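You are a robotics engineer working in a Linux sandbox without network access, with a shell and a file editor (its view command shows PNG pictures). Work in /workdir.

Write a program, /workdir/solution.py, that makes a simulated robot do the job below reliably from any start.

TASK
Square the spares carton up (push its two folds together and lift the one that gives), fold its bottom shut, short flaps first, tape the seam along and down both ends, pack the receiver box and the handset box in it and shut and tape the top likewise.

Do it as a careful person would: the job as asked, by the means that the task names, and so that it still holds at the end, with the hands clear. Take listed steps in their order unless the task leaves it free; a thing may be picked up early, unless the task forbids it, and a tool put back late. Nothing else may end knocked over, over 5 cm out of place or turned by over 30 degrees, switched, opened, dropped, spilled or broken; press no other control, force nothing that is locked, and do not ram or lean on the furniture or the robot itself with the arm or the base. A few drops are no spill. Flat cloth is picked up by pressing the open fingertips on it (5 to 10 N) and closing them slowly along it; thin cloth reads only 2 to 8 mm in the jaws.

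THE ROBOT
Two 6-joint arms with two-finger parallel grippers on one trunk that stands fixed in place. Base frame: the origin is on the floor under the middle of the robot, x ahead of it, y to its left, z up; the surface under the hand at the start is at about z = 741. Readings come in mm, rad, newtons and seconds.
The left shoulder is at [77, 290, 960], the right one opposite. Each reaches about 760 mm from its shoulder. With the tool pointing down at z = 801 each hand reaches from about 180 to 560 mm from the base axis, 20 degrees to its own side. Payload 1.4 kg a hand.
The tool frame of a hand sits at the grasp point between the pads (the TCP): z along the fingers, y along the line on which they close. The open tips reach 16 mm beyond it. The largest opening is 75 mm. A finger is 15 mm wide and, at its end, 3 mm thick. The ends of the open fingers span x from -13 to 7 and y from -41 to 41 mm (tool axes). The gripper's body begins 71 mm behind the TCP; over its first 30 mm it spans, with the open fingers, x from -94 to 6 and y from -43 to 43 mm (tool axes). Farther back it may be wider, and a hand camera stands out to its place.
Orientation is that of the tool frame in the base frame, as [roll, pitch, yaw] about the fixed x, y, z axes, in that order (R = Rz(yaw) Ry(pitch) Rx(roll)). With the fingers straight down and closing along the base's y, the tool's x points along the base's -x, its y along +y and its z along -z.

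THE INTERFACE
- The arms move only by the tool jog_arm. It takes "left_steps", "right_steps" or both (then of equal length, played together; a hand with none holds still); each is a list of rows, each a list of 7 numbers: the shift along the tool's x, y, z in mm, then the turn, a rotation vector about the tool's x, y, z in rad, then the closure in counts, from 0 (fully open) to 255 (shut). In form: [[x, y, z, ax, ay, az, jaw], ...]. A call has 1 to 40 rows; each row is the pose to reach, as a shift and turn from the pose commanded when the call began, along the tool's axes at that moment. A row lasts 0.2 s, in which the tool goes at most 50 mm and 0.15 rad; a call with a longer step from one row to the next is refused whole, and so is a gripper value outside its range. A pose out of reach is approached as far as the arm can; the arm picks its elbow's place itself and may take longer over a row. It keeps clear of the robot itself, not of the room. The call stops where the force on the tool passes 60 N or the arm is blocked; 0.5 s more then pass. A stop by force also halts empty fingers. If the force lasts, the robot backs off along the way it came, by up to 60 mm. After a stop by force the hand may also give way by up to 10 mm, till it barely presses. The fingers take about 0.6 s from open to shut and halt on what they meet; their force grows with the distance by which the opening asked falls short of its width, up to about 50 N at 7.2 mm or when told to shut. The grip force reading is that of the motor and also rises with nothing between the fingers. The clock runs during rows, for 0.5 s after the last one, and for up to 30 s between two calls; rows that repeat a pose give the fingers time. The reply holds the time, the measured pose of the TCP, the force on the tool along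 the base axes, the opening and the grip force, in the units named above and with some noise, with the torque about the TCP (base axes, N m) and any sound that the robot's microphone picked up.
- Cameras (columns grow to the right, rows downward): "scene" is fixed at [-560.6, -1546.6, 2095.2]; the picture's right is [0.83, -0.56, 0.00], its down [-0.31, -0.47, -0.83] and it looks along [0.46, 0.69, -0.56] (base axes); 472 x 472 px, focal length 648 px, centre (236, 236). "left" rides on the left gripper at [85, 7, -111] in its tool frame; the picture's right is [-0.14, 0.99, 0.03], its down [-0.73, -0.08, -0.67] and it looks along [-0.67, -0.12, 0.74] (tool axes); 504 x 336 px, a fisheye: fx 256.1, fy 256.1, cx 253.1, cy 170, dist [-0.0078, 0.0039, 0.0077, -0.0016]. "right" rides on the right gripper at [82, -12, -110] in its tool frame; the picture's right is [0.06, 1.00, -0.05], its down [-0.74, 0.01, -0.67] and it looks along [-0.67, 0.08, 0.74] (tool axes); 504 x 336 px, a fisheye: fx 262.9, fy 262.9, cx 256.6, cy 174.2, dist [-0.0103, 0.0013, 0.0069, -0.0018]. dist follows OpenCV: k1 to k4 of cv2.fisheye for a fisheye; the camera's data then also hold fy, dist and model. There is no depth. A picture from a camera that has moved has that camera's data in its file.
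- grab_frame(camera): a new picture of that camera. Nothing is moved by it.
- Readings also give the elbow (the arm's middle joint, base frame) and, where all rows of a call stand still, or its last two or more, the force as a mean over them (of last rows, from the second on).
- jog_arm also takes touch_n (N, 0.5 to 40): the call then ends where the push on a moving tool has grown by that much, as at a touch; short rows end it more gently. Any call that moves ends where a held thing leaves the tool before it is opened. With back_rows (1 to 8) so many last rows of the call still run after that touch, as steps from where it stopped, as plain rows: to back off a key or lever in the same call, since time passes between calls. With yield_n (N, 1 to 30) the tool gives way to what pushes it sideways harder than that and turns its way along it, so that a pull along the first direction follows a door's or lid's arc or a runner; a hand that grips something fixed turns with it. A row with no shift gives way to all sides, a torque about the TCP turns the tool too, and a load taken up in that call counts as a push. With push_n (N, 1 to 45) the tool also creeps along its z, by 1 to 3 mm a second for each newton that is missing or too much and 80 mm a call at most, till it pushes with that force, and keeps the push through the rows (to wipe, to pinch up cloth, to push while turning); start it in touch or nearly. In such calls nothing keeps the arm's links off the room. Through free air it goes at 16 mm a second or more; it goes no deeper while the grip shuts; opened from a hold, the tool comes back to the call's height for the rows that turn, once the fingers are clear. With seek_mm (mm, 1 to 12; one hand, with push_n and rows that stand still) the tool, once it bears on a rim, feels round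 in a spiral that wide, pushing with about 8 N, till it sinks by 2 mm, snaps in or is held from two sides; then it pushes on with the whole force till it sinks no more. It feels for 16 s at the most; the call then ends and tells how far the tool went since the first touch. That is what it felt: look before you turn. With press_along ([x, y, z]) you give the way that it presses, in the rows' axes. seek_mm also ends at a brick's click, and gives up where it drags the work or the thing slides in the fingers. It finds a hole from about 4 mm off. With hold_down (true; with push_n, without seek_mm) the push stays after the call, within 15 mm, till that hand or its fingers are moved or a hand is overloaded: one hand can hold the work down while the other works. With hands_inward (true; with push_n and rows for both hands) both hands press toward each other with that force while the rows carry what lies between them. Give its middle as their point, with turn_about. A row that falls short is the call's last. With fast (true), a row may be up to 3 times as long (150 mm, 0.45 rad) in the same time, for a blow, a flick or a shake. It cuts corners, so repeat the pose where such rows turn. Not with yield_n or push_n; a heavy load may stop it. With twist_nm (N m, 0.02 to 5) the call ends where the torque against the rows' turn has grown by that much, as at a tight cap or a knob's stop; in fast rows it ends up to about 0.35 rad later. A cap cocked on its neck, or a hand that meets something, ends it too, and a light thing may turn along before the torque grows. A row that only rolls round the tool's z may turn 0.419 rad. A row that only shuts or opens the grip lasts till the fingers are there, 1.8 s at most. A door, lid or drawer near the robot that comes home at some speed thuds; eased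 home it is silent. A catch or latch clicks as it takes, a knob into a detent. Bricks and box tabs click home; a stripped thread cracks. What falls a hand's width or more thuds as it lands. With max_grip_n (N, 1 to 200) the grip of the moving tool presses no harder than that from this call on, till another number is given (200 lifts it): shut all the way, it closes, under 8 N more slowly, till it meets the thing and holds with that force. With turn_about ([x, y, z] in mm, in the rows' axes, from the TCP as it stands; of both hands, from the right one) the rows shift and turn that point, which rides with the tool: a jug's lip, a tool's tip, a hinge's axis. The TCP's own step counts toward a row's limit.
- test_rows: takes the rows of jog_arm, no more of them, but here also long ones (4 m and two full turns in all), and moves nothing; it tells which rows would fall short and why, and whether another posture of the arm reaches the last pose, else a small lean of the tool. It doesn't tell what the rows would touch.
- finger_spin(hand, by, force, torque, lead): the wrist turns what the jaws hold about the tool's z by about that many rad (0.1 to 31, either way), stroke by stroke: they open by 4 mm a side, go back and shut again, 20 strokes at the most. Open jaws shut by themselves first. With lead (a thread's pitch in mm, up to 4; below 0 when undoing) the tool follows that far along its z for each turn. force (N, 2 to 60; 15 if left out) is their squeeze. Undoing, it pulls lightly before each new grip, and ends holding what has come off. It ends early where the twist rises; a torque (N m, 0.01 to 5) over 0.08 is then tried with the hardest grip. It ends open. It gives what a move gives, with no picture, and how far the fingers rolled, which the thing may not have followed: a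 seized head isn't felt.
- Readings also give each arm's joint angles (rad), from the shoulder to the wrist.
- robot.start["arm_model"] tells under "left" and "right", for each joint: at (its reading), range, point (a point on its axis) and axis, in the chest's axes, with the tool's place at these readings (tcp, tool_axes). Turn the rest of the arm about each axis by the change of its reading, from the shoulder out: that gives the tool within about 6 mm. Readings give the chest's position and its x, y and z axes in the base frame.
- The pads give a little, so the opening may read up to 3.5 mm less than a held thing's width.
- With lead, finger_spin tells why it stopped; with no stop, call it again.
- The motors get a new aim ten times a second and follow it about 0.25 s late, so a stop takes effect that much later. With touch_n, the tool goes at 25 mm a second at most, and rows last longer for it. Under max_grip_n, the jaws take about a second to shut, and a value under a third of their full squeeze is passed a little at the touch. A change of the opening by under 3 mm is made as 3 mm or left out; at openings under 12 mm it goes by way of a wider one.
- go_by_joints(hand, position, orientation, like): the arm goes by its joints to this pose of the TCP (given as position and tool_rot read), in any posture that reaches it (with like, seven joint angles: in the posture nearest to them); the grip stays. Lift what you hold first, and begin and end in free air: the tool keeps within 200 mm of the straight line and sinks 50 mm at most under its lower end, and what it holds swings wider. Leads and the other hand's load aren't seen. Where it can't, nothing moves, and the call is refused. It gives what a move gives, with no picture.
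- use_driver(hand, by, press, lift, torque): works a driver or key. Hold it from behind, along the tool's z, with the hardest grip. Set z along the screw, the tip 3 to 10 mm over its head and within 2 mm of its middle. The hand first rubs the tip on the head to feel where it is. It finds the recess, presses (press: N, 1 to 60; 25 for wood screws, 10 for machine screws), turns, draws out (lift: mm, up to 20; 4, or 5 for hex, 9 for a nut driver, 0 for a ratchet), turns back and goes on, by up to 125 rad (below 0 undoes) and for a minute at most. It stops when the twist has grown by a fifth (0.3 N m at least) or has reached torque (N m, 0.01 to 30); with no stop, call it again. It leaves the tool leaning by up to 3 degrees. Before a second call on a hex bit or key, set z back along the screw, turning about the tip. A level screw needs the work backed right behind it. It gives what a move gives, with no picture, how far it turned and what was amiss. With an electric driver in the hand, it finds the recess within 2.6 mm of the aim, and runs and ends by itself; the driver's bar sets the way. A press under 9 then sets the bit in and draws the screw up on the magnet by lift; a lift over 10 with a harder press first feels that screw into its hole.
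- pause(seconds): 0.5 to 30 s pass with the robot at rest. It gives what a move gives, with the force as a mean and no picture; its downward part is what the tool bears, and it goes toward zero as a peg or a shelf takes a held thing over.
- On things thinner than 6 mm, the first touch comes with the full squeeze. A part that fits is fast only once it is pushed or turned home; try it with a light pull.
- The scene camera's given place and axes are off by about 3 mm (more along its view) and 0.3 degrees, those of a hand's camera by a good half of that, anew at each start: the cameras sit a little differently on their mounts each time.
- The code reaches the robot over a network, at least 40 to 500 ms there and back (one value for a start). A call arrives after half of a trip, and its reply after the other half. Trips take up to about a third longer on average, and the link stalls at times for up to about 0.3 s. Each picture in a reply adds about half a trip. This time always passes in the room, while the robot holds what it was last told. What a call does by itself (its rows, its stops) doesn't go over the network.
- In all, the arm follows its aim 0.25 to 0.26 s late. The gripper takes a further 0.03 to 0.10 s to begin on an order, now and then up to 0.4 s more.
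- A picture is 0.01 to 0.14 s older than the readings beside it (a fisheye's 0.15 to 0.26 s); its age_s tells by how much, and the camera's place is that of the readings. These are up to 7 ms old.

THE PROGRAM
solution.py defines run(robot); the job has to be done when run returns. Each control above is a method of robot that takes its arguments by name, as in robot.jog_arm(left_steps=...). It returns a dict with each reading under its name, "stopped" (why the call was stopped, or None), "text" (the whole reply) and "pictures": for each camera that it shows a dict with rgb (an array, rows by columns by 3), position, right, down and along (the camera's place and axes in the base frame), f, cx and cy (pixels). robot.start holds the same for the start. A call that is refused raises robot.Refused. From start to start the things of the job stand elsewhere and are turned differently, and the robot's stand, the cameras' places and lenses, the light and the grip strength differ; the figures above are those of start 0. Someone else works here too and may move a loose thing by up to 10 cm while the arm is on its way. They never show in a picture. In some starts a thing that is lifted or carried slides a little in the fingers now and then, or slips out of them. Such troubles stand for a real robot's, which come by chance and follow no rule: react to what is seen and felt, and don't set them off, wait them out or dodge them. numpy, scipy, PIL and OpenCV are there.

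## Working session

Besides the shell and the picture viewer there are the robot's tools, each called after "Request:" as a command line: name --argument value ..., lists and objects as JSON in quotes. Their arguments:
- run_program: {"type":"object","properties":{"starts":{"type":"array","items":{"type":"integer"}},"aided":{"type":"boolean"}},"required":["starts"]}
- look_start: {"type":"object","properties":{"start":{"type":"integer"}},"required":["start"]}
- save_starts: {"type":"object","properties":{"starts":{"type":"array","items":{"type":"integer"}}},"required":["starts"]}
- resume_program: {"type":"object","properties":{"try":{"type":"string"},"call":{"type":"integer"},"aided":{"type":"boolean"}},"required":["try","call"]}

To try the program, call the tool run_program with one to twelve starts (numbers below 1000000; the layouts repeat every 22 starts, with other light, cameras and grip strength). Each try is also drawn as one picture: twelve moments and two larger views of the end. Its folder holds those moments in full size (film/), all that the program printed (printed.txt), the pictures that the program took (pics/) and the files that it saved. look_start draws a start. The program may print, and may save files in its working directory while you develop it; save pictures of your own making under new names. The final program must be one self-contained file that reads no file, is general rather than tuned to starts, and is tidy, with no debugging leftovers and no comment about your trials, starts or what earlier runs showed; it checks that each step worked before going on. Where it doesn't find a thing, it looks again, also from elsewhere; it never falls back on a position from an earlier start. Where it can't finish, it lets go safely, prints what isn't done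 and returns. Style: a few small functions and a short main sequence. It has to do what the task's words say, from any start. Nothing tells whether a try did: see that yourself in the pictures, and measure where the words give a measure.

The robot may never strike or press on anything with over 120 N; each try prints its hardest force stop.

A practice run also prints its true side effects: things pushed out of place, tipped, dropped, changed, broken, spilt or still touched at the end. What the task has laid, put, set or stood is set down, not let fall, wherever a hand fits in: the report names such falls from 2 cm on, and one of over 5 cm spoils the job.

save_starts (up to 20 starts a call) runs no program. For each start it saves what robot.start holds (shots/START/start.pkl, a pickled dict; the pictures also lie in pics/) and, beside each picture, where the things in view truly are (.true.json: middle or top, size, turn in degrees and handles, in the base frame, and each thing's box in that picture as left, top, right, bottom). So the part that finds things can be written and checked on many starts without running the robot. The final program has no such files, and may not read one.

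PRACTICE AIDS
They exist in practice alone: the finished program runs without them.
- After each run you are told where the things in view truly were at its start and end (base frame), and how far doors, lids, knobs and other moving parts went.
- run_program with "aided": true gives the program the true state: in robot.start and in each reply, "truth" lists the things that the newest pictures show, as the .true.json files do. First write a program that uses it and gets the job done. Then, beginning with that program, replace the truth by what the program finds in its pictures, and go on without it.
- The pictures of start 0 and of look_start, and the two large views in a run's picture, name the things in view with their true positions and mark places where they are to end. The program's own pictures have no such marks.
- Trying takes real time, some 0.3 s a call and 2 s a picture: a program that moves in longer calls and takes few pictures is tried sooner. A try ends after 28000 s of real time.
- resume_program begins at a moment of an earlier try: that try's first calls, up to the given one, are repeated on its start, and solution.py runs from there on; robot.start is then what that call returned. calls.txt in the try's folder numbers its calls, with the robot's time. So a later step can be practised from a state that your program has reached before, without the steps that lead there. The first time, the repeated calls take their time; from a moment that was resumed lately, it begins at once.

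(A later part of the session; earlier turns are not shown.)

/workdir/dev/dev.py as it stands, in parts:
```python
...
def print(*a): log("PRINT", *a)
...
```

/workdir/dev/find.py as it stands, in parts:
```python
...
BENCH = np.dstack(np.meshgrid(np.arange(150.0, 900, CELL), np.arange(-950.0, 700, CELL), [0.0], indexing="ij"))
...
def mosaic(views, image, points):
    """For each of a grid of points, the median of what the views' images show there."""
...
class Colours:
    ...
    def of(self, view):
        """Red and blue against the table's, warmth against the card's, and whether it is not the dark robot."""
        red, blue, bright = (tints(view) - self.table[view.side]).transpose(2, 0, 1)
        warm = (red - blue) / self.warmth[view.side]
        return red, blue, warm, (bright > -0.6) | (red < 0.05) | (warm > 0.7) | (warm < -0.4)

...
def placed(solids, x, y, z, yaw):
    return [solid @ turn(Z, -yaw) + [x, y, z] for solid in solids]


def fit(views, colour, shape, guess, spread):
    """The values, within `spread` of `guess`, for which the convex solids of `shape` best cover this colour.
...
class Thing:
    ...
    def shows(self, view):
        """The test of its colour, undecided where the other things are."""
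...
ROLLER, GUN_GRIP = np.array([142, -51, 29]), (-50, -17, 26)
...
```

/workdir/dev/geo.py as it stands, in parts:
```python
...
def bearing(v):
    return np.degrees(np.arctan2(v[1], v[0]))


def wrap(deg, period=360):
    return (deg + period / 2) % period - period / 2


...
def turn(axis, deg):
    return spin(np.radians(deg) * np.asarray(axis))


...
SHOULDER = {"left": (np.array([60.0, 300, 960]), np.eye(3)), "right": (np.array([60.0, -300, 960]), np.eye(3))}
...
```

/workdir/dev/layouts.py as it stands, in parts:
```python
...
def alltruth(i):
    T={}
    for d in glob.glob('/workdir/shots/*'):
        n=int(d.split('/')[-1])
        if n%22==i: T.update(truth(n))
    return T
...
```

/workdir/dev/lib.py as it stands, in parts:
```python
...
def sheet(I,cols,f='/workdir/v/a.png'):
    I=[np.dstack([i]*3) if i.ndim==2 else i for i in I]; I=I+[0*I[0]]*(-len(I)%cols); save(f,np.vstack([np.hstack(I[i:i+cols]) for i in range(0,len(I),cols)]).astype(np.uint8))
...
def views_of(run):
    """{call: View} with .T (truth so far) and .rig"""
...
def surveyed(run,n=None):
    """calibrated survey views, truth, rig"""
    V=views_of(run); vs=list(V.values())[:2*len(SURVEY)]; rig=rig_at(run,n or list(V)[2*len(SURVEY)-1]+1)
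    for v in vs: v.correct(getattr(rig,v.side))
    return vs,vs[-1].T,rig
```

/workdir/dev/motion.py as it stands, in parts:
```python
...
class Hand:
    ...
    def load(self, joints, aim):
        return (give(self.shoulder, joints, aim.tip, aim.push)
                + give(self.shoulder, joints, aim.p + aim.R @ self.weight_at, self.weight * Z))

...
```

```bash
cd /workdir && cat dev/job.py
```

```text
WATCH = (10, 10, -35, 75, -55, -95), (25, 0, -30, 75, -65, -80)
FLAT_SPOT, WORK_SPOT, FOLDING_SPOT, TAPING_SPOT = (445, -50, -90), (460, -10, -90), (510, -150, -45), (465, -85, -36)
GUN_SPOT, HAND_ON_GUN = (490, -550, 56), pointing(180, -12)
BOTTOM_UP, UPRIGHT = 173, 104


def in_turn(steps):
    """The hands' paths through these steps, each of which gives an aim for each hand."""
    steps = list(steps)
    return {hand: [step[hand] for step in steps] for hand in steps[0]}


def tube(angle):
    """The carton lying on a long wall, with its end walls raised to this angle."""
    lean = 140 * np.array([np.cos(np.radians(angle)), 0, np.sin(np.radians(angle))])
    return [np.vstack([cuboid(206, 241, 6)[0] + share * lean - lean * X / 2 for share in (0, 1)])]


def on_flap(hinge, inward, angle, radius, gap):
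    """A point over the outer face of a flap that is folded in by `angle`, and that face's normal."""
    M = turn(np.cross(Z, inward), angle)
    return hinge + M @ (radius * Z - (4 + gap) * inward), -M @ inward


def standing(top, short, near, far):
    """The carton on end, with walls up to `top` and the short and the two long flaps folded in by these angles."""
    plates = cuboid(200, 140, 6) if top == UPRIGHT else []
    for inward, angle in ((X, short), (-X, short), (Y, near), (-Y, far)):
        hinge, across = (top - 5) * Z - inward * [99, 70, 0], np.cross(Z, inward) * [102, 71, 0]
        wall = [hinge - 4 * inward, hinge * (X + Y) - 4 * inward]
        for ends in (wall, [on_flap(hinge, inward, angle, radius, 0)[0] for radius in (0, 70)]):
            plates.append(np.vstack([ends + across, ends - across]))
    return plates


def see_carton(rig, *shape):
    """Locate the carton from above. Gives the sizes of `shape`."""
    for joints in WATCH:
        sizes = rig.carton.locate(look(rig, [joints]), (130, 130, 50), *shape)
        if sizes is not None:
            return sizes
    raise Trouble("the carton does not look as it should")


def see_flaps(rig, top, near=0, far=0, spread=10):
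    return see_carton(rig, lambda *angles: standing(top, *angles), (25, near, far), (65, spread, spread))


def against(hand, place, poses):
    """Aims that keep the open fingers at this corner or side of the carton through these poses, if within reach."""
    size = np.vstack([solid for solid in hand.rig.carton.solids if solid[:, 2].min() < 1]).max(0)
    corner = place[:2].all()
    pitches = (35, 20, 10) if size[2] > 60 else (0, 10, -10, 20, -20, 30, -30) if corner else (20, 10, 0)
    for pitch, roll in itertools.product(pitches, (0, 180)):
        way = []
        for x, y, yaw in poses:
            inward = heading(yaw + bearing(-place))
            point = [x, y, hand.rig.table + max(2, size[2] - 45)] + turn(Z, yaw) @ (size * place)
            way.append(tip_at(point + (28 if corner else -7) * inward, pointing(bearing(inward), pitch, roll), 75, 2 * inward))
        if all(hand.room(aim) > 6 and hand.sign * unit(aim.push)[1] < -0.45 for aim in way):
            before, after = (aim.shifted(-22 * unit(aim.push), push=0 * Z) for aim in (way[0], way[-1]))
            return [before.shifted(80 * Z), before, *way, after, after.shifted(80 * Z)]


def shove(rig, spot):
    """Slide the carton toward the spot between both hands, or else ahead of the one that reaches it."""
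    carton = rig.carton
    start = np.r_[carton.p[:2], carton.yaw]
    by = np.r_[spot[:2] - start[:2], wrap(spot[2] - start[2])]
    plans = [(rig.hands, [*by[:2], np.clip(by[2], -most, most)]) for most in (120, 80, 45, 15)]
    plans.append(([rig.right if by[1] > 0 else rig.left], by * (X + Y) / 2))
    for (hands, step), place, end in itertools.product(plans, (X + Y, X - Y, Y, X), (1, -1)):
        ways = {hand: against(hand, end * hand.sign * place, np.linspace(start, start + step, 6)) for hand in hands}
        if all(ways.values()):
            rig.swing({hand: ways[hand][0] for hand in hands})
            rig.move(ways, 70)
            return carton.put_at(start + step)
    raise Trouble("the carton is out of reach")


def slide(rig, spot):
    for _ in range(8):
        see_carton(rig)
        if rig.carton.is_at(spot):
            return
        shove(rig, spot)
    raise Trouble("the carton does not slide")


def push_folds(rig, start):
    """Push the folds together, lift the one that gives, and work the creases past square so that they stay."""
    left, right, carton = rig.left, rig.right, rig.carton
    u, origin = heading(carton.yaw), carton.at(-70 * heading(start)[0])

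    def stop(along, push=0 * Z, up=0):
        return tip_at(origin + (along - 15) * u + up * Z, pointing(carton.yaw, 50, -90), 0, push)

    def fold(angle, out, up, push=0 * Z, finger=1):
        """The right hand astride the second fold: one finger behind it, the other (-1) over the top."""
        corner = origin + 87 * u + turn(np.cross(u, Z), angle) @ (140 * u)
        return tip_at(corner + out * u + up * Z, pointing(carton.yaw + 180, 22, 90), 70, push, (0, -35 * finger, 16))

    def squeeze(angle, up, force):
        return {left: stop(-102, 0.9 * force * u - (2 + 0.7 * force) * Z), right: fold(angle, -3, up, -force * u)}

    def gives(height):
        up = height
        for out in (30, 15, -8):
            rig.move({right: fold(start, out, up)}, 40)
            up += 0.7 * (fold(start, out, height).tip - right.now().tip)[2]
        way = [squeeze(*step) for step in ((start, up, 0), (start, up, 7), (8, 4, 18), (16, 0, 18), (30, -6, 12),
                                           (50, -10, 7)) if step[0] >= start]
        for done, step in enumerate(way):
            rig.move(step, 40)
            if right.off() > 25:
                rig.move({right: [step[right].but(push=0 * Z) for step in way[done::-1]]}, 60)
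                rig.move({**way[0], right: fold(start, 40, up + 6)})
                return False
        return True

    rig.swing({left: stop(-102, up=60), right: fold(start, 50, 60)})
    rig.move({left: stop(-102, -2 * Z), right: fold(start, 50, -2, -2 * Z)})
    if not start:
        origin[2] = right.now().tip[2]
    check(start > 50 or any(map(gives, [-4] if start else [7, 5, 9])), "the fold does not give")
    rig.move(in_turn(squeeze(max(angle, start), -10, 3.5) for angle in (70, 90, 108)), 40)
    rig.move({right: fold(108, -65, 4, -2 * u - 10 * Z, -1)}, 40)
    rig.move({left: stop(-210, up=15), right: fold(125, -65, 4, -8 * Z, -1)}, 60)
    rig.move({right: fold(136, -65, 4, -8 * Z, -1)}, 40, rest=10)
    rig.move({right: [fold(angle, -65, 4, finger=-1) for angle in (120, 105, 90)]}, 50)
    rig.move({left: stop(-220, up=150), right: right.aim.shifted(40 * u + 60 * Z)})


def square_up(rig):
    def angle():
        seen, = see_carton(rig, tube, [55], [53])
        return seen * (seen > 5)

    if angle() < 25:
        slide(rig, FLAT_SPOT)
    push_folds(rig, angle())
    check(abs(angle() - 90) < 12, "the carton is not square")


def roll_over(rig, depth, height, pivot):
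    """Pinch the end walls at `pivot` (ahead of the middle, above the table) and roll the carton over its far edge."""
    carton = rig.carton
    start, yaw = carton.at(0, depth / 2), carton.yaw
    carton.put_at(WORK_SPOT)
    end = carton.at(0, -height / 2)

    def tips(share, force=0, gap=0, up=0):
        slid = min(1, share / 0.8)
        way = yaw + slid * wrap(carton.yaw - yaw)
        middle = start + slid * (end - start) + up * Z
        middle += turn(Z, way) @ turn(X, -90 * share) @ [0, pivot[0] - depth / 2, pivot[1]]
        return {hand: tip_at(middle - (104 + gap) * hand.sign * heading(way),
                             pointing(way + 90 - 80 * hand.sign, 78, -hand.sign * (55 + 90 * share)),
                             0, force * hand.sign * heading(way)) for hand in rig.hands}

    rig.swing(tips(0, gap=80, up=130))
    rig.move(tips(0, gap=30))
    rig.move(tips(0), 50)
    rig.move(in_turn(tips(share, 6, up=3 * (0 < share < 1)) for share in np.linspace(0, 1, 10)), 60)
    rig.move(in_turn([tips(1), tips(1, gap=30)]), 50)
    rig.move(tips(1, gap=80, up=80))


def tumble(rig, depth, height, pivot):
    """Give the carton, which is so deep and so high, a quarter turn away from the robot."""
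    def turned():
        return see_carton(rig, lambda share: cuboid(206, depth + share * (height - depth),
                                                    height + share * (depth - height)), [0.5], [0.5])[0] > 0.5

    if not turned():
        roll_over(rig, depth, height, pivot)
        check(turned(), "the carton has not rolled over")


def fold_short_flaps(rig, top):
    """Fold both short flaps in, then work each one well past level, so that it stays down."""
    carton = rig.carton

    def press(hand, angle, pitch, force=0, radius=50, gap=0):
        inward = hand.sign * heading(carton.yaw)
        point, normal = on_flap(carton.at(z=top - 6) - 100 * inward, inward, angle, radius, gap)
        return tip_at(point, pointing(bearing(inward) + 2, pitch), 56, -force * normal)

    def both(*args, **kwargs):
        return {hand: press(hand, *args, **kwargs) for hand in rig.hands}

    def overfold(hand, other):
        rig.move({other: press(other, 100, 60, 5, 38)}, 60)
        rig.move({hand: [press(hand, 90, 10, 4), press(hand, 115, 0, 4), press(hand, 140, 0, 4)]}, 60)
        gave = hand.off() < 28
        rig.move({hand: hand.aim}, rest=48 * gave)
        rig.move({hand: [press(hand, 115, 0), press(hand, 95, 10), press(hand, 90, 38)]}, 60)
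        rig.move({other: press(other, 90, 60, 0, 38)}, 60)
        return gave

    rig.swing(both(0, 74, radius=130, gap=65))
    rig.move(both(0, 74, radius=44, gap=55))
    rig.move(in_turn(both(angle, pitch, force, 54) for angle, pitch, force in (
        (-25, 74, 0), (0, 74, 0), (8, 74, 3), (15, 74, 5), (30, 63, 7), (65, 38, 6), (90, 38, 5))), 50)
    to_do = list(itertools.permutations(rig.hands))
    for _ in range(3):
        to_do = [hands for hands in to_do if not overfold(*hands)]
    rig.move({hand: hand.aim.shifted(40 * Z) for hand in rig.hands})
    rig.move(both(0, 60, radius=130, gap=20))
    check(not to_do, "the short flaps stick")


def fold_long_flap(rig, top, side):
    """Pinch the near (0) or far (1) flap at its left end and roll it in. Leaves the carton at the taping spot."""
    left, carton = rig.left, rig.carton

    def pinch(angle, width=0, back=0, force=0):
        inward = heading(carton.yaw + 90 - 180 * side)
        M = turn(np.cross(Z, inward), angle)
        return Aim(carton.at(-91 - back, z=top - 4) - 72 * inward + M @ (54 * Z), M @ pointing(carton.yaw, 70),
                   width, -force * Z, 0 * Z)

    def gives(angle):
        rig.move({left: pinch(angle, force=10)}, 80)
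        return left.off() < 15

    rig.swing({left: pinch(0, 36, 70).shifted(60 * Z)})
    rig.move({left: [pinch(0, 36, 55), pinch(0, 36)]})
    grasp(rig, left, 200)
    check(1.5 < left.width() < 7, "the long flap is not in the fingers")
    carton.put_at(FOLDING_SPOT)
    rig.move({left: pinch(0)})
    folded = all(map(gives, (0, 26, 52, 78)))
    rig.move({left: left.aim}, rest=39 * folded)
    angle = 45 * folded
    rig.move({left: pinch(angle)})
    carton.put_at(TAPING_SPOT if folded else WORK_SPOT)
    rig.move({left: [pinch(angle), pinch(angle, 24)]}, rest=2)
    rig.move({left: [pinch(angle, 24, 55), pinch(angle, 24, 55).shifted(90 * Z)]})
    check(folded, "the long flap sticks")


def fold_three_flaps(rig, top):
    see_flaps(rig, top)
    fold_short_flaps(rig, top)
    check(see_flaps(rig, top)[0] > 20, "the short flaps do not stay down")
    fold_long_flap(rig, top, 0)


def fold_last_flap(rig, top):
    see_flaps(rig, top, 45)
    fold_long_flap(rig, top, 1)


def lay_tape(rig, top):
    """Hold the long flaps down and roll one strip up the right end, along the seam and down the left end."""
    left, right, carton = rig.left, rig.right, rig.carton
    u = heading(carton.yaw)

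    def roller(along, up, lean, push=0 * Z):
        """The gun with its roller here and its nose down, leaning back by `lean` against the way it goes."""
        R = turn(Z, carton.yaw) @ turn(Y, 90 + lean) @ turn(X, 90) @ HAND_ON_GUN
        return tip_at(carton.at(along, z=top + up), R, 0, push, (ROLLER - GUN_GRIP) @ HAND_ON_GUN)

    def astride(up, width, push=0 * Z):
        return tip_at(carton.at(-60, z=top + up), pointing(carton.yaw, 30), width, push)

    def beside(up, push=0 * Z):
        return tip_at(carton.at(-8, 52, top + up), turn(u, -38) @ pointing(carton.yaw, 28), 0, push)

    def stroke(sound, *aims):
        rig.move({right: aims}, 45); tr(rig)
        check(sound in rig.heard and right.off() < 22, "the tape does not run as it should")
        rig.heard = ""

    rig.heard = ""
    rig.swing({left: astride(85, 72), right: roller(150, 40, 8)})
    rig.move({left: [astride(36, 66), astride(20, 44, -10 * Z), astride(0, 36, -18 * Z)]}, 40)
    check(left.now().tip[2] < left.aim.tip[2] + 10, "the long flaps do not shut")
    rig.move({right: [roller(135, -38, 8), roller(115, -38, 8)]}, 60)
    rig.move({left: astride(0, 36, 4 * u - 18 * Z), right: roller(115, -38, 8, -5 * u)}, 40)
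    stroke("rip", roller(115, -6, 8, -5 * u))
    rig.move({left: astride(0, 36, -18 * Z), right: roller(120, -6, 8)}, 40)
    rig.move({right: [roller(120, 28, 8), roller(88, 28, 8), roller(88, 12, 8), roller(88, 12, 8, -6 * Z)]}, 40); tr(rig)
    stroke("rip", roller(20, 12, 8, -6 * Z))
    rig.move({left: [astride(0, 36), astride(20, 36), beside(20), beside(0), beside(0, -20 * Z)]}, 60)
    stroke("rip", roller(-40, 12, -25, -6 * Z), roller(-92, 12, -55, -5 * Z))
    rig.move({right: [roller(-92, 18, -55), roller(-130, 18, -55), roller(-130, -10, -55), roller(-115, -10, -55)]}, 40)
    rig.move({left: beside(0, -4 * u - 20 * Z), right: roller(-115, -10, -55, 5 * u)}, 40)
    stroke("rip", roller(-115, -42, -55, 5 * u))
    stroke("snap", roller(-115, -42, -35, 5 * u))
    rig.move({left: beside(0, -20 * Z), right: roller(-120, -42, -35)}, 40)
    rig.move({left: [beside(0), beside(80)], right: [roller(-145, -42, -35)] * 2}, 60)
    rig.swing({left: posture(left, WATCH[0])})
    rig.move({right: [roller(-145, 60, -35), roller(150, 60, 8)]})


def roll_in_hand(rig):
    """Where the edge of the held gun's roll shows, on a grid of millimetres that rides with the hand."""
    view, aim = View(rig.right), rig.right.now()
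    grid = (block(range(-10, 15), range(-15, 32), [55]) - GUN_GRIP) @ HAND_ON_GUN
    return view.sample(rig.colours.card(view), aim.p + grid[None] @ aim.R.T) > 0


def is_taped(rig, top):
    """Whether the seam looks warmer than the card beside it, all along."""
    grid = np.array([[rig.carton.at(along, aside, top) for along in range(-84, 85, 12)] for aside in (0, -50, 50)])
    seam, near, far = mosaic(list(map(View, rig.hands)), lambda view: rig.colours.of(view)[2], grid)
    return (seam - (near + far) / 2).min() > 0.12


def tape(rig, top):
    gun, right = rig.gun, rig.right
    if not gun.is_at(GUN_SPOT, 40, 15):
        carry(rig, right, gun, GUN_SPOT)
    see_flaps(rig, top, 62, 62, 28)
    slide(rig, TAPING_SPOT)
    take(rig, right, gun, lambda: Aim(gun.at(*GUN_GRIP), turn(Z, gun.yaw) @ HAND_ON_GUN, 75, at=0 * Z))
    seat = roll_in_hand(rig)
    rig.move({right: [right.aim.shifted(70 * Z), right.aim.shifted([-60, 60, 190])]})
    see_carton(rig)
    check(rig.carton.is_at(TAPING_SPOT, 40, 12), "the carton has moved")
    check((roll_in_hand(rig) != seat).sum() < 90, "the tape gun has slipped in the fingers")
    lay_tape(rig, top)
    put(rig, right, right.taken_at)
    check(see_flaps(rig, top, 62, 62, 28)[2] > 70 and is_taped(rig, top), "the tape does not hold")


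def spread_short_flaps(rig):
    """Bend the short flaps outward, so that a hand fits into the carton."""
    carton = rig.carton

    def tips(along, up, force=0):
        return {hand: tip_at(carton.at(-along * hand.sign, 0, UPRIGHT + up), pointing(carton.yaw + 90 - 90 * hand.sign, 40),
                             50, -force * (Z + hand.sign * heading(carton.yaw))) for hand in rig.hands}

    see_flaps(rig, UPRIGHT)
    rig.swing(tips(70, 110))
    rig.move(in_turn([tips(70, 45), tips(110, 38, 2), tips(140, 15, 3)]), 60, rest=5)
    rig.move(in_turn([tips(110, 50), tips(110, 110)]))
    check(see_flaps(rig, UPRIGHT)[0] < -15, "the short flaps do not stay spread")


def pack(rig, box, side):
    """Lay the box along the near (-1) or the far (1) wall, with the hand leaning away from that wall."""
    left, carton = rig.left, rig.carton

    def grip():
        return Aim(box.at(*box.grip), pointing(wrap(box.yaw, 180), 10), 75, at=0 * Z)

    def inside(up, aside, width=0):
        R = turn(heading(carton.yaw), 15 * side * aside) @ pointing(carton.yaw, 10)
        return Aim(carton.at(10, 33 * side * aside, up), R, width, at=0 * Z)

    if left.room(grip()) < 8:
        park(rig, box)
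    take(rig, left, box, grip)
    rig.move({left: left.aim.shifted(210 * Z)})
    see_carton(rig)
    way = (240, 0), (100, 0), (88, 1), (39, 1)
    rig.swing({left: inside(*way[0])})
    for done, step in enumerate(way[1:]):
        rig.move({left: inside(*step)}, 60)
        if left.off() > 19:
            rig.move({left: [inside(*step) for step in way[done::-1]]}, 60)
            raise Trouble(f"the {box.name} does not go in")
    left.weight, width = 0, left.width() + 8
    rig.things.remove(box)
    rig.move({left: inside(39, 1, width)}, rest=3)
    rig.move({left: [inside(*step, width) for step in way[-2::-1]]}, 60)


def attempt(rig, step, *details):
    """Do a step. After trouble, let go, look round and try it again."""
    for _ in range(3):
        try:
            return step(rig, *details)
        except Trouble as trouble:
            print(f"Trying again: {trouble}.")
            let_go(rig)
            look_round(rig)
    step(rig, *details)


def make_room(rig):
    attempt(rig, find_things)
    for box in sorted(rig.boxes, key=lambda box: -box.p[1]):
        attempt(rig, park, box)
    attempt(rig, slide, FLAT_SPOT)
    attempt(rig, carry, rig.right, rig.gun, GUN_SPOT)


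def erect(rig):
    attempt(rig, square_up)
    attempt(rig, tumble, 241, 146, (-44, 80))


def seal(rig, top):
    for step in (fold_three_flaps, fold_last_flap, tape):
        attempt(rig, step, top)


def fill(rig):
    attempt(rig, slide, WORK_SPOT)
    attempt(rig, tumble, 146, 174, (-52, 140))
    attempt(rig, tumble, 174, 146, (-8, 88))
    attempt(rig, spread_short_flaps)
    for box, side in zip(rig.boxes, (-1, 1)):
        attempt(rig, pack, box, side)


def tidy_up(rig):
    attempt(rig, carry, rig.right, rig.gun, rig.gun.home)


JOB = {"making room": make_room,
       "squaring the carton up": erect,
       "shutting and taping the bottom": lambda rig: seal(rig, BOTTOM_UP),
       "packing the boxes": fill,
       "shutting and taping the top": lambda rig: seal(rig, UPRIGHT),
       "putting the tape gun back": tidy_up}


def run(robot):
    rig, to_do = Rig(robot), list(JOB)
    try:
        while to_do:
            JOB[to_do[0]](rig)
            to_do.pop(0)
        print("The carton is packed and taped.")
    except (Trouble, robot.Refused) as trouble:
        print(f"Giving up: {trouble}. Not done: {', '.join(to_do)}.")
        with contextlib.suppress(Trouble, robot.Refused):
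            let_go(rig)
```

```bash
cd /workdir && cat dev/show.sh && dev/show.sh 084_start1 47 54 | cut -c1-260; ls runs/084_start1 | head -30; cat runs/084_start1/*.txt | head -0
```

```text
#!/bin/bash
# show.sh run_prefix from to : log lines of these calls
cd /workdir; R=$(ls -d runs/$1* | head -1); awk -v a=$2 -v b=$3 '/^Traceback/{exit} /^#/{n=substr($1,2)+0} n>=a&&n<=b' $R/log.txt | sed 's/\. / /g; s/\.\]/]/g; s/  */ /g; s/\[ /[/g; s/, /,/g' | python3 -c "
import sys
old=set()
for l in sys.stdin:
    w=l.split()
    if l[0]==' ' and w and not w[0].isupper():
        n=[x for x in w if x not in old]; old=set(w)
        if n: print('   ',*n)
    else: print(l.rstrip()[:200])"
#48 survey 76 L [367 157 993] e [-1 1 0] w0 R [367 -157 993] e [-1 -1 0] w0
    spa[530,-70,750]y-137t0 rec[657,108,766]y4t0 han[475,170,763]y89t0
 SEEN carton [480 -118.7] 44.5 err [1.5 -1.2] 1.6 clarity 0.67
 SEEN tape gun [637 -450] -25.4 err [10 -1] 1.6 clarity 0.73
 SEEN box [475.8 170.2] 89.8 clarity 0.81
 SIZES [129 44.4 28.6]
 SEEN box [657.5 110.7] 5.2 clarity 0.93
 SIZES [105.4 50.4 31.3]
 SEEN box [475.7 170.4] 90.4 clarity 0.80
 SIZES [129.5 44.6 28.8]
 SEEN box [657.4 110.7] 5.2 clarity 0.93
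 SIZES [105.6 50.1 31.6]
#51 carry 109 R [303 -379 1056] e [-2 -2 1] w0
#52 take 114 L [476 130 922] e [3 0 1] w75
 SEEN handset box [475.7 170.4] 90.4 err [0.7 0.4] 1.4 clarity 0.47
PRINT Trying again: the handset box is not where it was.
WHERE park:carry(rig,rig.left,box,free_spot(rig,box,PARKING)) carry:take(rig,hand,thing,lambda: grips(hand,thing,spot)[0]) take:check(thing.locate([View(hand)]) is not None and grip(),f"t
calls.txt
film
film.png
fit_053.png
fit_109.png
fit_165.png
fit_221.png
log.txt
pics
printed.txt
rec.pkl
solution.py
states.pkl
```

```bash
cd /workdir && for s in 7 8; do echo == $s; grep -n "SEEN\|SIZES" runs/084_start$s/log.txt | head -14 | cut -c1-200; done; echo == 6; grep -n "SEEN\|SIZES" runs/084_start6/log.txt | head -40 | cut -c1-200
```

```text
== 7
27:   SEEN carton [ 384.3 -145.5] 86.6 err [-0.7  1.5] 0.6 clarity 0.84
28:   SEEN tape gun [ 530. -630.] -145.0 err [-54. -58.] -8.0 clarity 0.31
56:   SEEN tape gun [ 530. -630.] -145.0 err [-54. -58.] -8.0 clarity 0.32
57:   SEEN tape gun [ 581.9 -568.8] 43.3 err [-2.1  3.2] 0.3 clarity 0.80
58:   SEEN box [573.1 163. ] 152.6 clarity 0.80
59:   SEEN box [427.9 194.2] 98.9 clarity 0.72
83:   SEEN carton [ 384.6 -145.6] 86.7 err [-0.4  1.4] 0.7 clarity 0.83
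84:   SEEN tape gun [ 530. -630.] -145.0 err [-54. -58.] -8.0 clarity 0.34
112:   SEEN tape gun [ 530. -630.] -145.0 err [-54. -58.] -8.0 clarity 0.31
113:   SEEN tape gun [ 582.7 -569.1] 43.3 err [-1.3  2.9] 0.3 clarity 0.79
114:   SEEN box [572.9 162.7] 152.5 clarity 0.81
115:   SEEN box [427.5 195.1] 98.5 clarity 0.72
139:   SEEN carton [ 384.5 -145.6] 86.8 err [-0.5  1.4] 0.8 clarity 0.83
140:   SEEN tape gun [ 581.3 -569. ] 43.1 err [-2.7  3. ] 0.1 clarity 0.80
== 8
33:   SEEN carton [ 451.2 -271.9] 81.8 err [-1.3  1.1] 0.2 clarity 0.84
34:   SEEN tape gun [ 500. -635.] -155.0 err [-59. -52.] -15.0 clarity 0.28
68:   SEEN tape gun [ 500. -635.] -155.0 err [-59. -52.] -15.0 clarity 0.28
69:   SEEN tape gun [ 500. -635.] -155.0 err [-59. -52.] -15.0 clarity 0.28
70:   SEEN box [599.7  -6. ] 111.1 clarity 0.73
71:   SEEN box [385.3  46.1] 89.2 clarity 0.70
101:   SEEN carton [ 451.  -272.1] 81.9 err [-1.5  0.9] 0.2 clarity 0.85
102:   SEEN tape gun [ 500. -635.] -155.0 err [-59. -52.] -15.0 clarity 0.29
136:   SEEN tape gun [ 500. -635.] -155.0 err [-59. -52.] -15.0 clarity 0.28
137:   SEEN tape gun [ 500. -635.] -155.0 err [-59. -52.] -15.0 clarity 0.28
138:   SEEN box [600.   -5.7] 111.1 clarity 0.72
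139:   SEEN box [385.6  47.3] 89.8 clarity 0.69
169:   SEEN carton [ 450.6 -272. ] 81.8 err [-1.9  1. ] 0.1 clarity 0.85
170:   SEEN tape gun [ 500. -635.] -155.0 err [-59. -52.] -15.0 clarity 0.28
== 6
29:   SEEN carton [ 476.  -324.4] 85.8 err [-13.    2.1] -1.9 clarity 0.84
30:   SEEN tape gun [ 609.9 -673.2] 75.8 err [-29.1  -7.2] -1.2 clarity 0.67
31:   SEEN box [612.4 -35.4] 71.7 clarity 0.78
32:   SIZES [120.   53.6  38.8]
33:   SEEN box [630.7 135.7] -1.7 clarity 0.81
34:   SIZES [134.8  52.1  31.9]
35:   SEEN box [612.5 -35.7] 72.1 clarity 0.78
36:   SIZES [121.5  53.2  38.5]
37:   SEEN box [629.8 135.9] -2.1 clarity 0.82
38:   SIZES [135.   51.8  32. ]
41:   SEEN handset box [625.5 135.1] -2.3 err [ 5.5 -2.9] -2.3 clarity 0.85
55:   SEEN handset box [483.3 351.2] -0.3 err [15.3  6.2] -2.3 clarity 0.79
58:   SEEN receiver box [609.2 -36.4] 71.4 err [-2.8 -3.4] -2.6 clarity 0.67
71:   SEEN receiver box [440. -35.] 0.0 err [-27.  -3.] -3.0 clarity 0.62
108:   SEEN tape gun [ 610.3 -671.1] 76.3 err [-28.7  -5.1] -0.7 clarity 0.62
109:   SEEN receiver box [440. -35.] 0.0 err [-27.  -3.] -3.0 clarity 0.84
110:   SEEN receiver box [467.5 -26.4] 180.1 err [0.5 5.6] -2.9 clarity 0.85
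111:   SEEN handset box [483.9 352.1] -0.7 err [15.9  7.1] -2.7 clarity 0.82
114:   SEEN receiver box [468.  -27.6] 179.9 err [1.  4.4] -3.1 clarity 0.64
129:   SEEN receiver box [637.8 321.2] -0.1 err [10.8 -1.8] -2.1 clarity 0.65
131:   SEEN carton [ 475.2 -325.5] -94.5 err [-13.8   1. ] -2.2 clarity 0.91
138:   SEEN carton [444.  -50.6] -91.4 err [-2.5  5.4] -2.2 clarity 0.90
170:   SEEN tape gun [ 609.8 -671.1] 76.2 err [-29.2  -5.1] -0.8 clarity 0.64
171:   SEEN receiver box [641.5 323.2] 0.7 err [14.5  0.2] -1.3 clarity 0.79
172:   SEEN handset box [483.5 351.7] -0.6 err [15.5  6.7] -2.6 clarity 0.82
203:   SEEN tape gun [ 610.  -669.7] 76.3 err [-29.   -3.7] -0.7 clarity 0.64
204:   SEEN receiver box [641.1 322.5] -0.3 err [14.1 -0.5] -2.3 clarity 0.77
205:   SEEN handset box [483.5 351.7] -1.2 err [15.5  6.7] -3.2 clarity 0.80
```

View /workdir/runs/084_start1/fit_053.png

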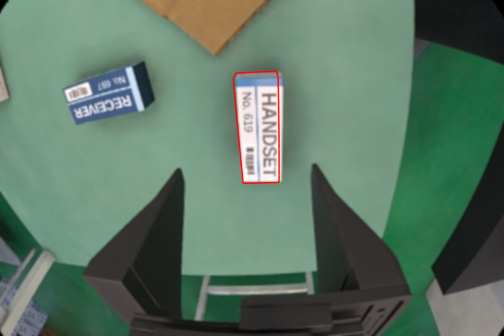

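```bash
cd /workdir && cat dev/lib.py dev/t4.py dev/t6.py dev/t11.py dev/t7.py
```

```text
"""all parts as one module, for offline tests"""
import os,sys,pickle,glob,time
for _p in open('/workdir/dev/PARTS').read().split(): exec(compile(open('/workdir/dev/'+_p).read(),'/workdir/dev/'+_p,'exec'))
np.set_printoptions(precision=1,suppress=True,linewidth=220)
def save(f,rgb): cv2.imwrite(f,np.ascontiguousarray(rgb[...,::-1]))
def sheet(I,cols,f='/workdir/v/a.png'):
    I=[np.dstack([i]*3) if i.ndim==2 else i for i in I]; I=I+[0*I[0]]*(-len(I)%cols); save(f,np.vstack([np.hstack(I[i:i+cols]) for i in range(0,len(I),cols)]).astype(np.uint8))
class _U(pickle.Unpickler):
    def persistent_load(s, n): return globals()[n]
def kept(f): return _U(open(glob.glob(f if f[0]=='/' else '/workdir/runs/'+f)[0],'rb')).load()
import io
def rundir(run): return sorted(glob.glob(f'/workdir/runs/{run}*'))[0]
def rig_at(run,n,_c={}):
    d=rundir(run)
    if d not in _c: _c[d]=pickle.load(open(d+'/states.pkl','rb'))
    return _U(io.BytesIO(_c[d][n])).load()
def views_of(run):
    """{call: View} with .T (truth so far) and .rig"""
    d=rundir(run); out={}; T={}; files={s:[f for f in sorted(glob.glob(f'{d}/pics/*_{s}.png'),key=lambda f:int(f.split('/')[-1].split('_')[0]))] for s in('left','right')}
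    rec=pickle.load(open(d+'/rec.pkl','rb'))
    for s in files: k=sum(s in p for *_,p in rec); files[s]=files[s][len(files[s])-k:]
    for n,name,r,p in rec:
        T={**T,**{t['name']:t for t in r.get('truth',[])}}
        for s in files:
            if s in p:
                p[s]['rgb']=cv2.imread(files[s].pop(0))[...,::-1].copy(); rig=rig_at(run,n)
                rig.robot=type('F',(),dict(grab_frame=lambda self,camera:dict(pictures=p)))(); v=out[n]=View(getattr(rig,s)); v.T=T; rig.robot=None; v.rig=rig
    return out
def surveyed(run,n=None):
    """calibrated survey views, truth, rig"""
    V=views_of(run); vs=list(V.values())[:2*len(SURVEY)]; rig=rig_at(run,n or list(V)[2*len(SURVEY)-1]+1)
    for v in vs: v.correct(getattr(rig,v.side))
    return vs,vs[-1].T,rig
"""find_things offline on surveyed runs; errors after removing the frame's rigid offset"""
exec(open('/workdir/dev/lib.py').read())
from multiprocessing import Pool
def f(s):
  global survey
  views,T,rig=surveyed(s); survey=lambda r:views; rig.things=[]
  t0=time.time(); find_things(rig); o=[s,'t',round(time.time()-t0),'dz',round(rig.table-T['handset box']['foot_top_z'][0],1)]
  t=T['spares carton']; T['c']=dict(centre=t['centre']+70*heading(t['yaw']),yaw=t['yaw'])
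  N=('c','blue tape gun','receiver box','handset box'); th=[rig.carton,rig.gun,*rig.boxes]
  a=np.array([t.p[0]+1j*t.p[1] for t in th]); b=np.array([T[n]['centre'][0]+1j*T[n]['centre'][1] for n in N]); a-=a.mean(); b-=b.mean(); r=np.angle((a*b.conj()).sum()); e=a-b*np.exp(1j*r)
  for t,n,e in zip(th,N,e):
    o+=['|',n[:3],np.round([e.real,e.imag]),round(wrap(t.yaw-np.degrees(r)-T[n]['yaw'],180 if 'box' in n else 360),1),round(t.clarity,2),(np.ptp(t.solids[0],axis=0)-T[n]['size']).round() if 'box' in n else '']
  print(*o)
Pool(2).map(f,sys.argv[1:])
"""reach check of make_room / tidy_up on all layouts, from the truth"""
exec(open('/workdir/dev/lib.py').read())
from cam import start; from layouts import alltruth as truth
from tapek import arm,plate,dist,POLE
Hand.joints_now=lambda s:s.joints(s.aim); Hand.width=lambda s:75; View=lambda h:None
Thing.locate=lambda s,*a:[]; _c=check
def check(h,t):
    if 'reach' in t or 'room' in t: _c(h,t)
def attempt(rig,step,*a):
    global cur
    cur=step.__name__
    try: step(rig,*a)
    except Trouble as t: out.append(f'\n    !!{cur}: {t}')
def find_things(rig):
    rig.table=T['handset box']['foot_top_z'][0]
    rig.things = rig.carton, rig.gun, *rig.boxes = [Thing(rig, "carton", "card", cuboid(340, 241, 9)),Thing(rig, "tape gun", "blue", HANDLE_AND_HUB, ROLL_AND_NOSE, GUN_GRIP, 200, 4),Thing(rig, "rbox", "box", cuboid(126, 52, 34)), Thing(rig, "hbox", "box", cuboid(126, 52, 34))]
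    T.setdefault('blue tape gun',dict(centre=(490,-550),yaw=56))
    for t,n in zip(rig.things,('spares carton','blue tape gun','receiver box','handset box')): t.put_at((*T[n]['centre'][:2],T[n]['yaw'])); t.home=(*t.p[:2],t.yaw)
    rig.carton.p=rig.carton.at(70); rig.top=(BENCH[...,0]>300)&(BENCH[...,1]<500)&(BENCH[...,0]<750)
    out.extend(str([int(v) for v in (*t.p[:2],t.yaw)]) for t in rig.things)
_g=grips
def grips(h,t,s,m=20):
    r=_g(h,t,s,m); o=f'{t.name[0]}:'+'/'.join('%.0f'%np.degrees(np.arccos(-a.R[2,2])) for a in r if a)
    if out[-1]!=o: out.append(o)
    return r
for s in map(int,sys.argv[1:]) if sys.argv[1:] else range(22):
    T=truth(s); last=dict(start(s),text='',stopped=None); out=[]
    class Fake:
        start=last
        def __getattr__(s,n): return lambda **k:last
    rig=Rig(Fake())
    try: make_room(rig); tidy_up(rig)
    except KeyError as e: out.append(f'missing {e}')
    print(s,*out)
exec(open('lib.py').read())
import re
def close_views(runs,what):
    for r in runs:
        V=views_of(r); L=open(rundir(r)+'/log.txt').read().split('\n'); n=0
        for l in L:
            if l[:1]=='#': n=int(l.split()[0][1:]); who=l.split()[1]
            elif 'SEEN '+what in l and who in('take','put'): yield r,n,V[n+1]
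if __name__=='__main__':
  I=[]
  for r in ('083_start2','082_start19','082_start5','082_start13','082_start14','082_start18','079_start0'):
    r,n,v=list(close_views([r],'tape'))[0 if '083' in r else 1]; g=v.rig.gun
    x,c=fit([v],g.shows,lambda x,y,yaw:placed(HANDLE_AND_HUB,x,y,v.rig.table,yaw),[*g.p[:2],g.yaw],[30,30,15])
    sh=lambda x,y,yaw,R,a,b,w:placed([block((a,b),(-17-w,-17+w),(12,46)),disc(36,8.5,R,(52,55))],x,y,v.rig.table,yaw)
    x2,c2=fit([v],g.shows,sh,[*x,35,-153,-28,11],[8,8,4,5,12,12,4]); print(r,round(c,2),round(c2,2),x2[:3]-x,x2[3:])
    if len(I)<3: I.append(((g.shows(v)+1)*127)[:260,130:390])
  sheet(I,3)
"""shove plans on all layouts (+ random ones)"""
exec(open('/workdir/dev/lib.py').read())
from cam import start; from layouts import alltruth
from tapek import arm,plate,dist,POLE
class Fake: start=start(18)
rig=Rig(Fake()); rig.table=738; c=rig.carton=Thing(rig,'c','card',cuboid(340,241,9))
def see_carton(r): pass
def mv(ways,s):
    global last
    last=(list(ways),c.p.copy(),c.yaw,ways); o='CS'[int(len(ways)==2 and np.linalg.norm(np.subtract(*[w[2].tip for w in ways.values()]))<300)]+'+'.join(h.side[0]+'%.0f'%np.degrees(np.arccos(-w[2].R[2,2])) for h,w in ways.items())
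    P={h:[arm(h.side,a.p,a.R,75)[0] for a in map(h.eased,w)] for h,w in ways.items()}
    if len(ways)==2: o+=' d%.0f'%min(dist(a,b) for a,b in zip(*P.values()))
    pl=min(plate(a) for p in P.values() for a in p)
    out.append(o+(' PLATE%.0f'%pl if pl<15 else ''))
rig.swing=lambda *a:None; rig.move=mv; _s=shove
def shove(rig,spot):
    _s(rig,spot); hs,p,yaw,ways=last
    if len(hs)==1:
        w=ways[hs[0]]; pin=w[2].tip+40*unit(w[2].push); d=(w[-3].tip-w[2].tip)/20
        for _ in range(20):
            r=(pin-p)*(X+Y); om=np.cross(r,d)[2]/(115**2+r@r); p=p+d-om*np.cross(Z,r); yaw+=np.degrees(om); pin=pin+d
        c.put_at((*p[:2],yaw))
    out.append(str([int(v) for v in (*c.p[:2],wrap(c.yaw))]))
L=[(423,-109,179) if s==2 else (*(t['centre']+70*heading(t['yaw']))[:2],t['yaw']) for s in range(22) for t in [alltruth(s).get('spares carton')]]
g=np.random.default_rng(0); L+=[tuple(g.uniform([370,-330,-180],[540,-30,180])) for _ in range(60)]
for s,spot in enumerate(L):
    out=[]; c.put_at(spot)
    try: slide(rig,FLAT_SPOT); ok=1
    except Trouble as t: out.append('!!'+str(t)); ok=0
    if s<22 and len(out)>2 or not ok or any(' d' in o and int(o.split(' d')[1].split()[0])<25 or 'PLATE' in o for o in out): print(s,[int(v) for v in spot],*[o for o in out if o!='[445, -50, -90]'][-7:])

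for spot in (WORK_SPOT,):
  for st in (TAPING_SPOT,(500,-40,-25),(460,-10,-42)):
    out=[]; c.solids=standing(173,90,90,90); c.put_at(st)
    try: slide(rig,spot)
    except Trouble as t: out.append(str(t))
    print(spot,st,out)
for yaw in (-60,-70,-80,-90):
    c.put_at((455,0,yaw)); print(yaw,[round(h.room(tip_at(c.at(0,-52,140+up)-(104+gap)*h.sign*heading(yaw),pointing(yaw+90-80*h.sign,78,-h.sign*55)))) for h in rig.hands for gap,up in((80,130),(30,0),(0,0))])
```

```bash
cd /workdir/dev && cat > t12.py <<'E'
exec(open('lib.py').read())
V=views_of('084_start1'); v=V[53]; rig=v.rig
print(rig.colours.table, rig.colours.warmth)
red,blue,warm,lit=rig.colours.of(v)
for name,(x,y) in dict(white=(258,175),white2=(250,140),table=(330,120),card=(215,20),rec=(110,82)).items(): print(name, v.rgb[y,x], '%.2f %.2f %.2f'%(red[y,x],blue[y,x],warm[y,x]))
b=rig.boxes[1]
print(fit([v],b.shows,lambda x,y,yaw:placed(b.solids,x,y,rig.table,yaw),[*b.p[:2],b.yaw],[30,30,15]), v.T['handset box'])
sheet([v.rgb,(b.shows(v)+1)*127],2)
E
python3 t12.py
```

```text
{'left': array([-0.2, -0.1,  5. ], dtype=float32), 'right': array([-0.3, -0.2,  5.2], dtype=float32)} {'left': np.float64(0.7988131791353226), 'right': np.float64(0.8122696429491043)}
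white [186 194 211] 0.20 0.21 -0.02
white2 [250 237 236] 0.29 0.14 0.19
table [123 154 133] 0.02 0.01 0.02
card [163 125  79] 0.50 -0.30 0.99
rec [111 129 159] 0.09 0.35 -0.32
(array([472.8, 169.8,  90.2]), np.float32(0.47460893)) {'name': 'handset box', 'centre': [475.0, 170.0, 763.0], 'size': [128.0, 47.0, 28.0], 'yaw': 89.0, 'tilt': 0, 'foot_top_z': [748.0, 777.0]}
```

View /workdir/v/a.png

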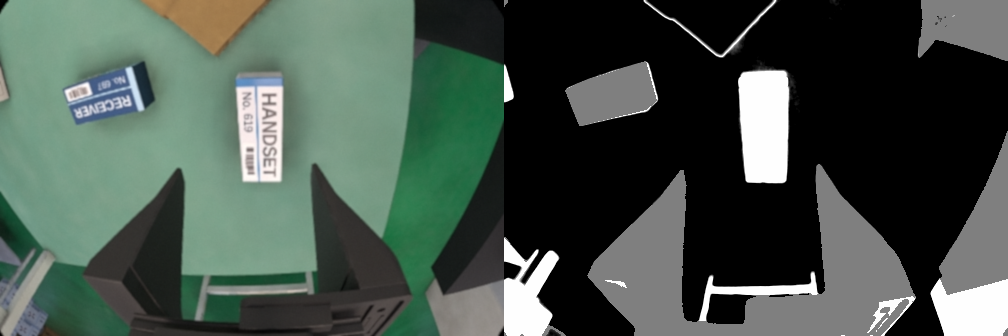

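```bash
cd /workdir/dev && cat layouts.py && cat > t13.py <<'E'
exec(open('lib.py').read())
from layouts import alltruth
import re
G={}
for d in sorted(glob.glob('/workdir/runs/0[78]*')):
    s=int(d.split('start')[1])
    if os.path.exists(d+'/rec.pkl'):
        rec=pickle.load(open(d+'/rec.pkl','rb'))
        for n,name,r,p in rec:
            if n<50:
                for t in r.get('truth',[]):
                    if t['name']=='blue tape gun': G.setdefault(s,(t['centre'],t['yaw']))
for s in range(22):
    t=alltruth(s).get('blue tape gun'); g=G.get(s) or (t and (t['centre'],t['yaw']))
    if g:
        p=np.array(g[0])+turn(Z,g[1])@GUN_GRIP-SHOULDER['right'][0]
        print(s,g,'r %.0f rel %.0f'%(np.hypot(*p[:2]),wrap(g[1]-bearing(p))))
    else: print(s,None)
E
python3 t13.py; cat > t12.py <<'E'
exec(open('lib.py').read())
I=[]
for r in ('084_start7','084_start8','084_start6'):
    views,T,rig=surveyed(r)
    points = BENCH + (rig.table + 0.7*55) * Z
    m=np.nan_to_num(mosaic(views,lambda v:v.rgb,points)); c=np.nan_to_num(mosaic(views,rig.colours.blue,points))
    cut=lambda a:cv2.resize(np.float32(a[50:130,30:110]),None,fx=4,fy=4,interpolation=0)
    I+=[cut(m),cut((c+1)*127)]
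sheet(I[::2]+I[1::2],3)
E
python3 t12.py
```

```text
from cam import *
from geo import *
import sys
def rect(c,yaw,a0,a1,b):
    u,v=heading(yaw)[:2],heading(yaw+90)[:2]; c=np.array(c[:2])
    return np.array([c+a0*u-b*v,c+a1*u-b*v,c+a1*u+b*v,c+a0*u+b*v])
def alltruth(i):
    T={}
    for d in glob.glob('/workdir/shots/*'):
        n=int(d.split('/')[-1])
        if n%22==i: T.update(truth(n))
    return T
if __name__=='__main__':
  ims=[]; s=0.2
  for i in range(22):
    T=alltruth(i); im=np.full((200,290,3),255,np.uint8)
    px=lambda P:np.round(np.c_[(550-P[:,1])*s,(980-P[:,0])*s]).astype(np.int32)
    for y in range(-800,501,100): cv2.line(im,*px(np.array([[0,y],[1000,y]])).tolist(),(170,170,170) if y==0 else (232,232,232))
    for x in range(0,1000,100): cv2.line(im,*px(np.array([[x,-900],[x,550]])).tolist(),(170,170,170) if x==500 else (232,232,232))
    o=[i]
    for n,col in(('spares carton',(190,130,70)),('receiver box',(0,0,200)),('handset box',(0,160,160)),('blue tape gun',(255,100,0)),('carton leaflet',(90,90,90))):
        if n not in T: continue
        t=T[n]; a,b=t['size'][0]/2,t['size'][1]/2
        P=rect(t['centre'],t['yaw'],-100,240,120) if n=='spares carton' else rect(t['centre'],t['yaw'],-a,a,b)
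        cv2.polylines(im,[px(P)],True,col); cv2.circle(im,px((P[1:2]+P[2:3])/2)[0].tolist(),2,col,-1)
        o+=[n[:3],[int(x) for x in t['centre'][:2]],int(t['yaw'])]
    print(*o)
    cv2.putText(im,str(i),(3,15),0,.5,(0,0,0)); im[:,-1]=0; im[-1]=0; ims.append(im)
  ims+=[ims[0]*0]*3
  save('../v/layouts.png',np.vstack([np.hstack(ims[i:i+5]) for i in range(0,25,5)]))
0 ([470.0, -513.0, 770.0], 56.0) r 476 rel 90
1 ([627.0, -449.0, 777.0], -27.0) r 534 rel -12
2 ([491.0, -517.0, 764.0], 31.0) r 473 rel 64
3 ([596.0, -668.0, 773.0], -15.0) r 610 rel 23
4 ([540.0, -496.0, 765.0], 19.0) r 494 rel 47
5 ([642.0, -653.0, 767.0], -19.0) r 636 rel 15
6 ([639.0, -666.0, 762.0], 77.0) r 719 rel 113
7 ([584.0, -572.0, 768.0], 43.0) r 592 rel 76
8 ([559.0, -583.0, 765.0], 40.0) r 575 rel 75
9 ([591.0, -473.0, 771.0], -16.0) r 509 rel 4
10 None
11 ([607.0, -515.0, 769.0], -9.0) r 543 rel 15
12 None
13 ([443.0, -619.0, 773.0], 30.0) r 500 rel 76
14 ([472.0, -540.0, 761.0], 44.0) r 482 rel 80
15 None
16 ([580.0, -513.0, 775.0], 46.0) r 562 rel 74
17 ([503.0, -539.0, 775.0], 76.0) r 534 rel 109
18 ([558.0, -539.0, 764.0], 61.0) r 569 rel 92
19 ([503.0, -358.0, 770.0], 2.0) r 401 rel 13
20 None
21 None
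```

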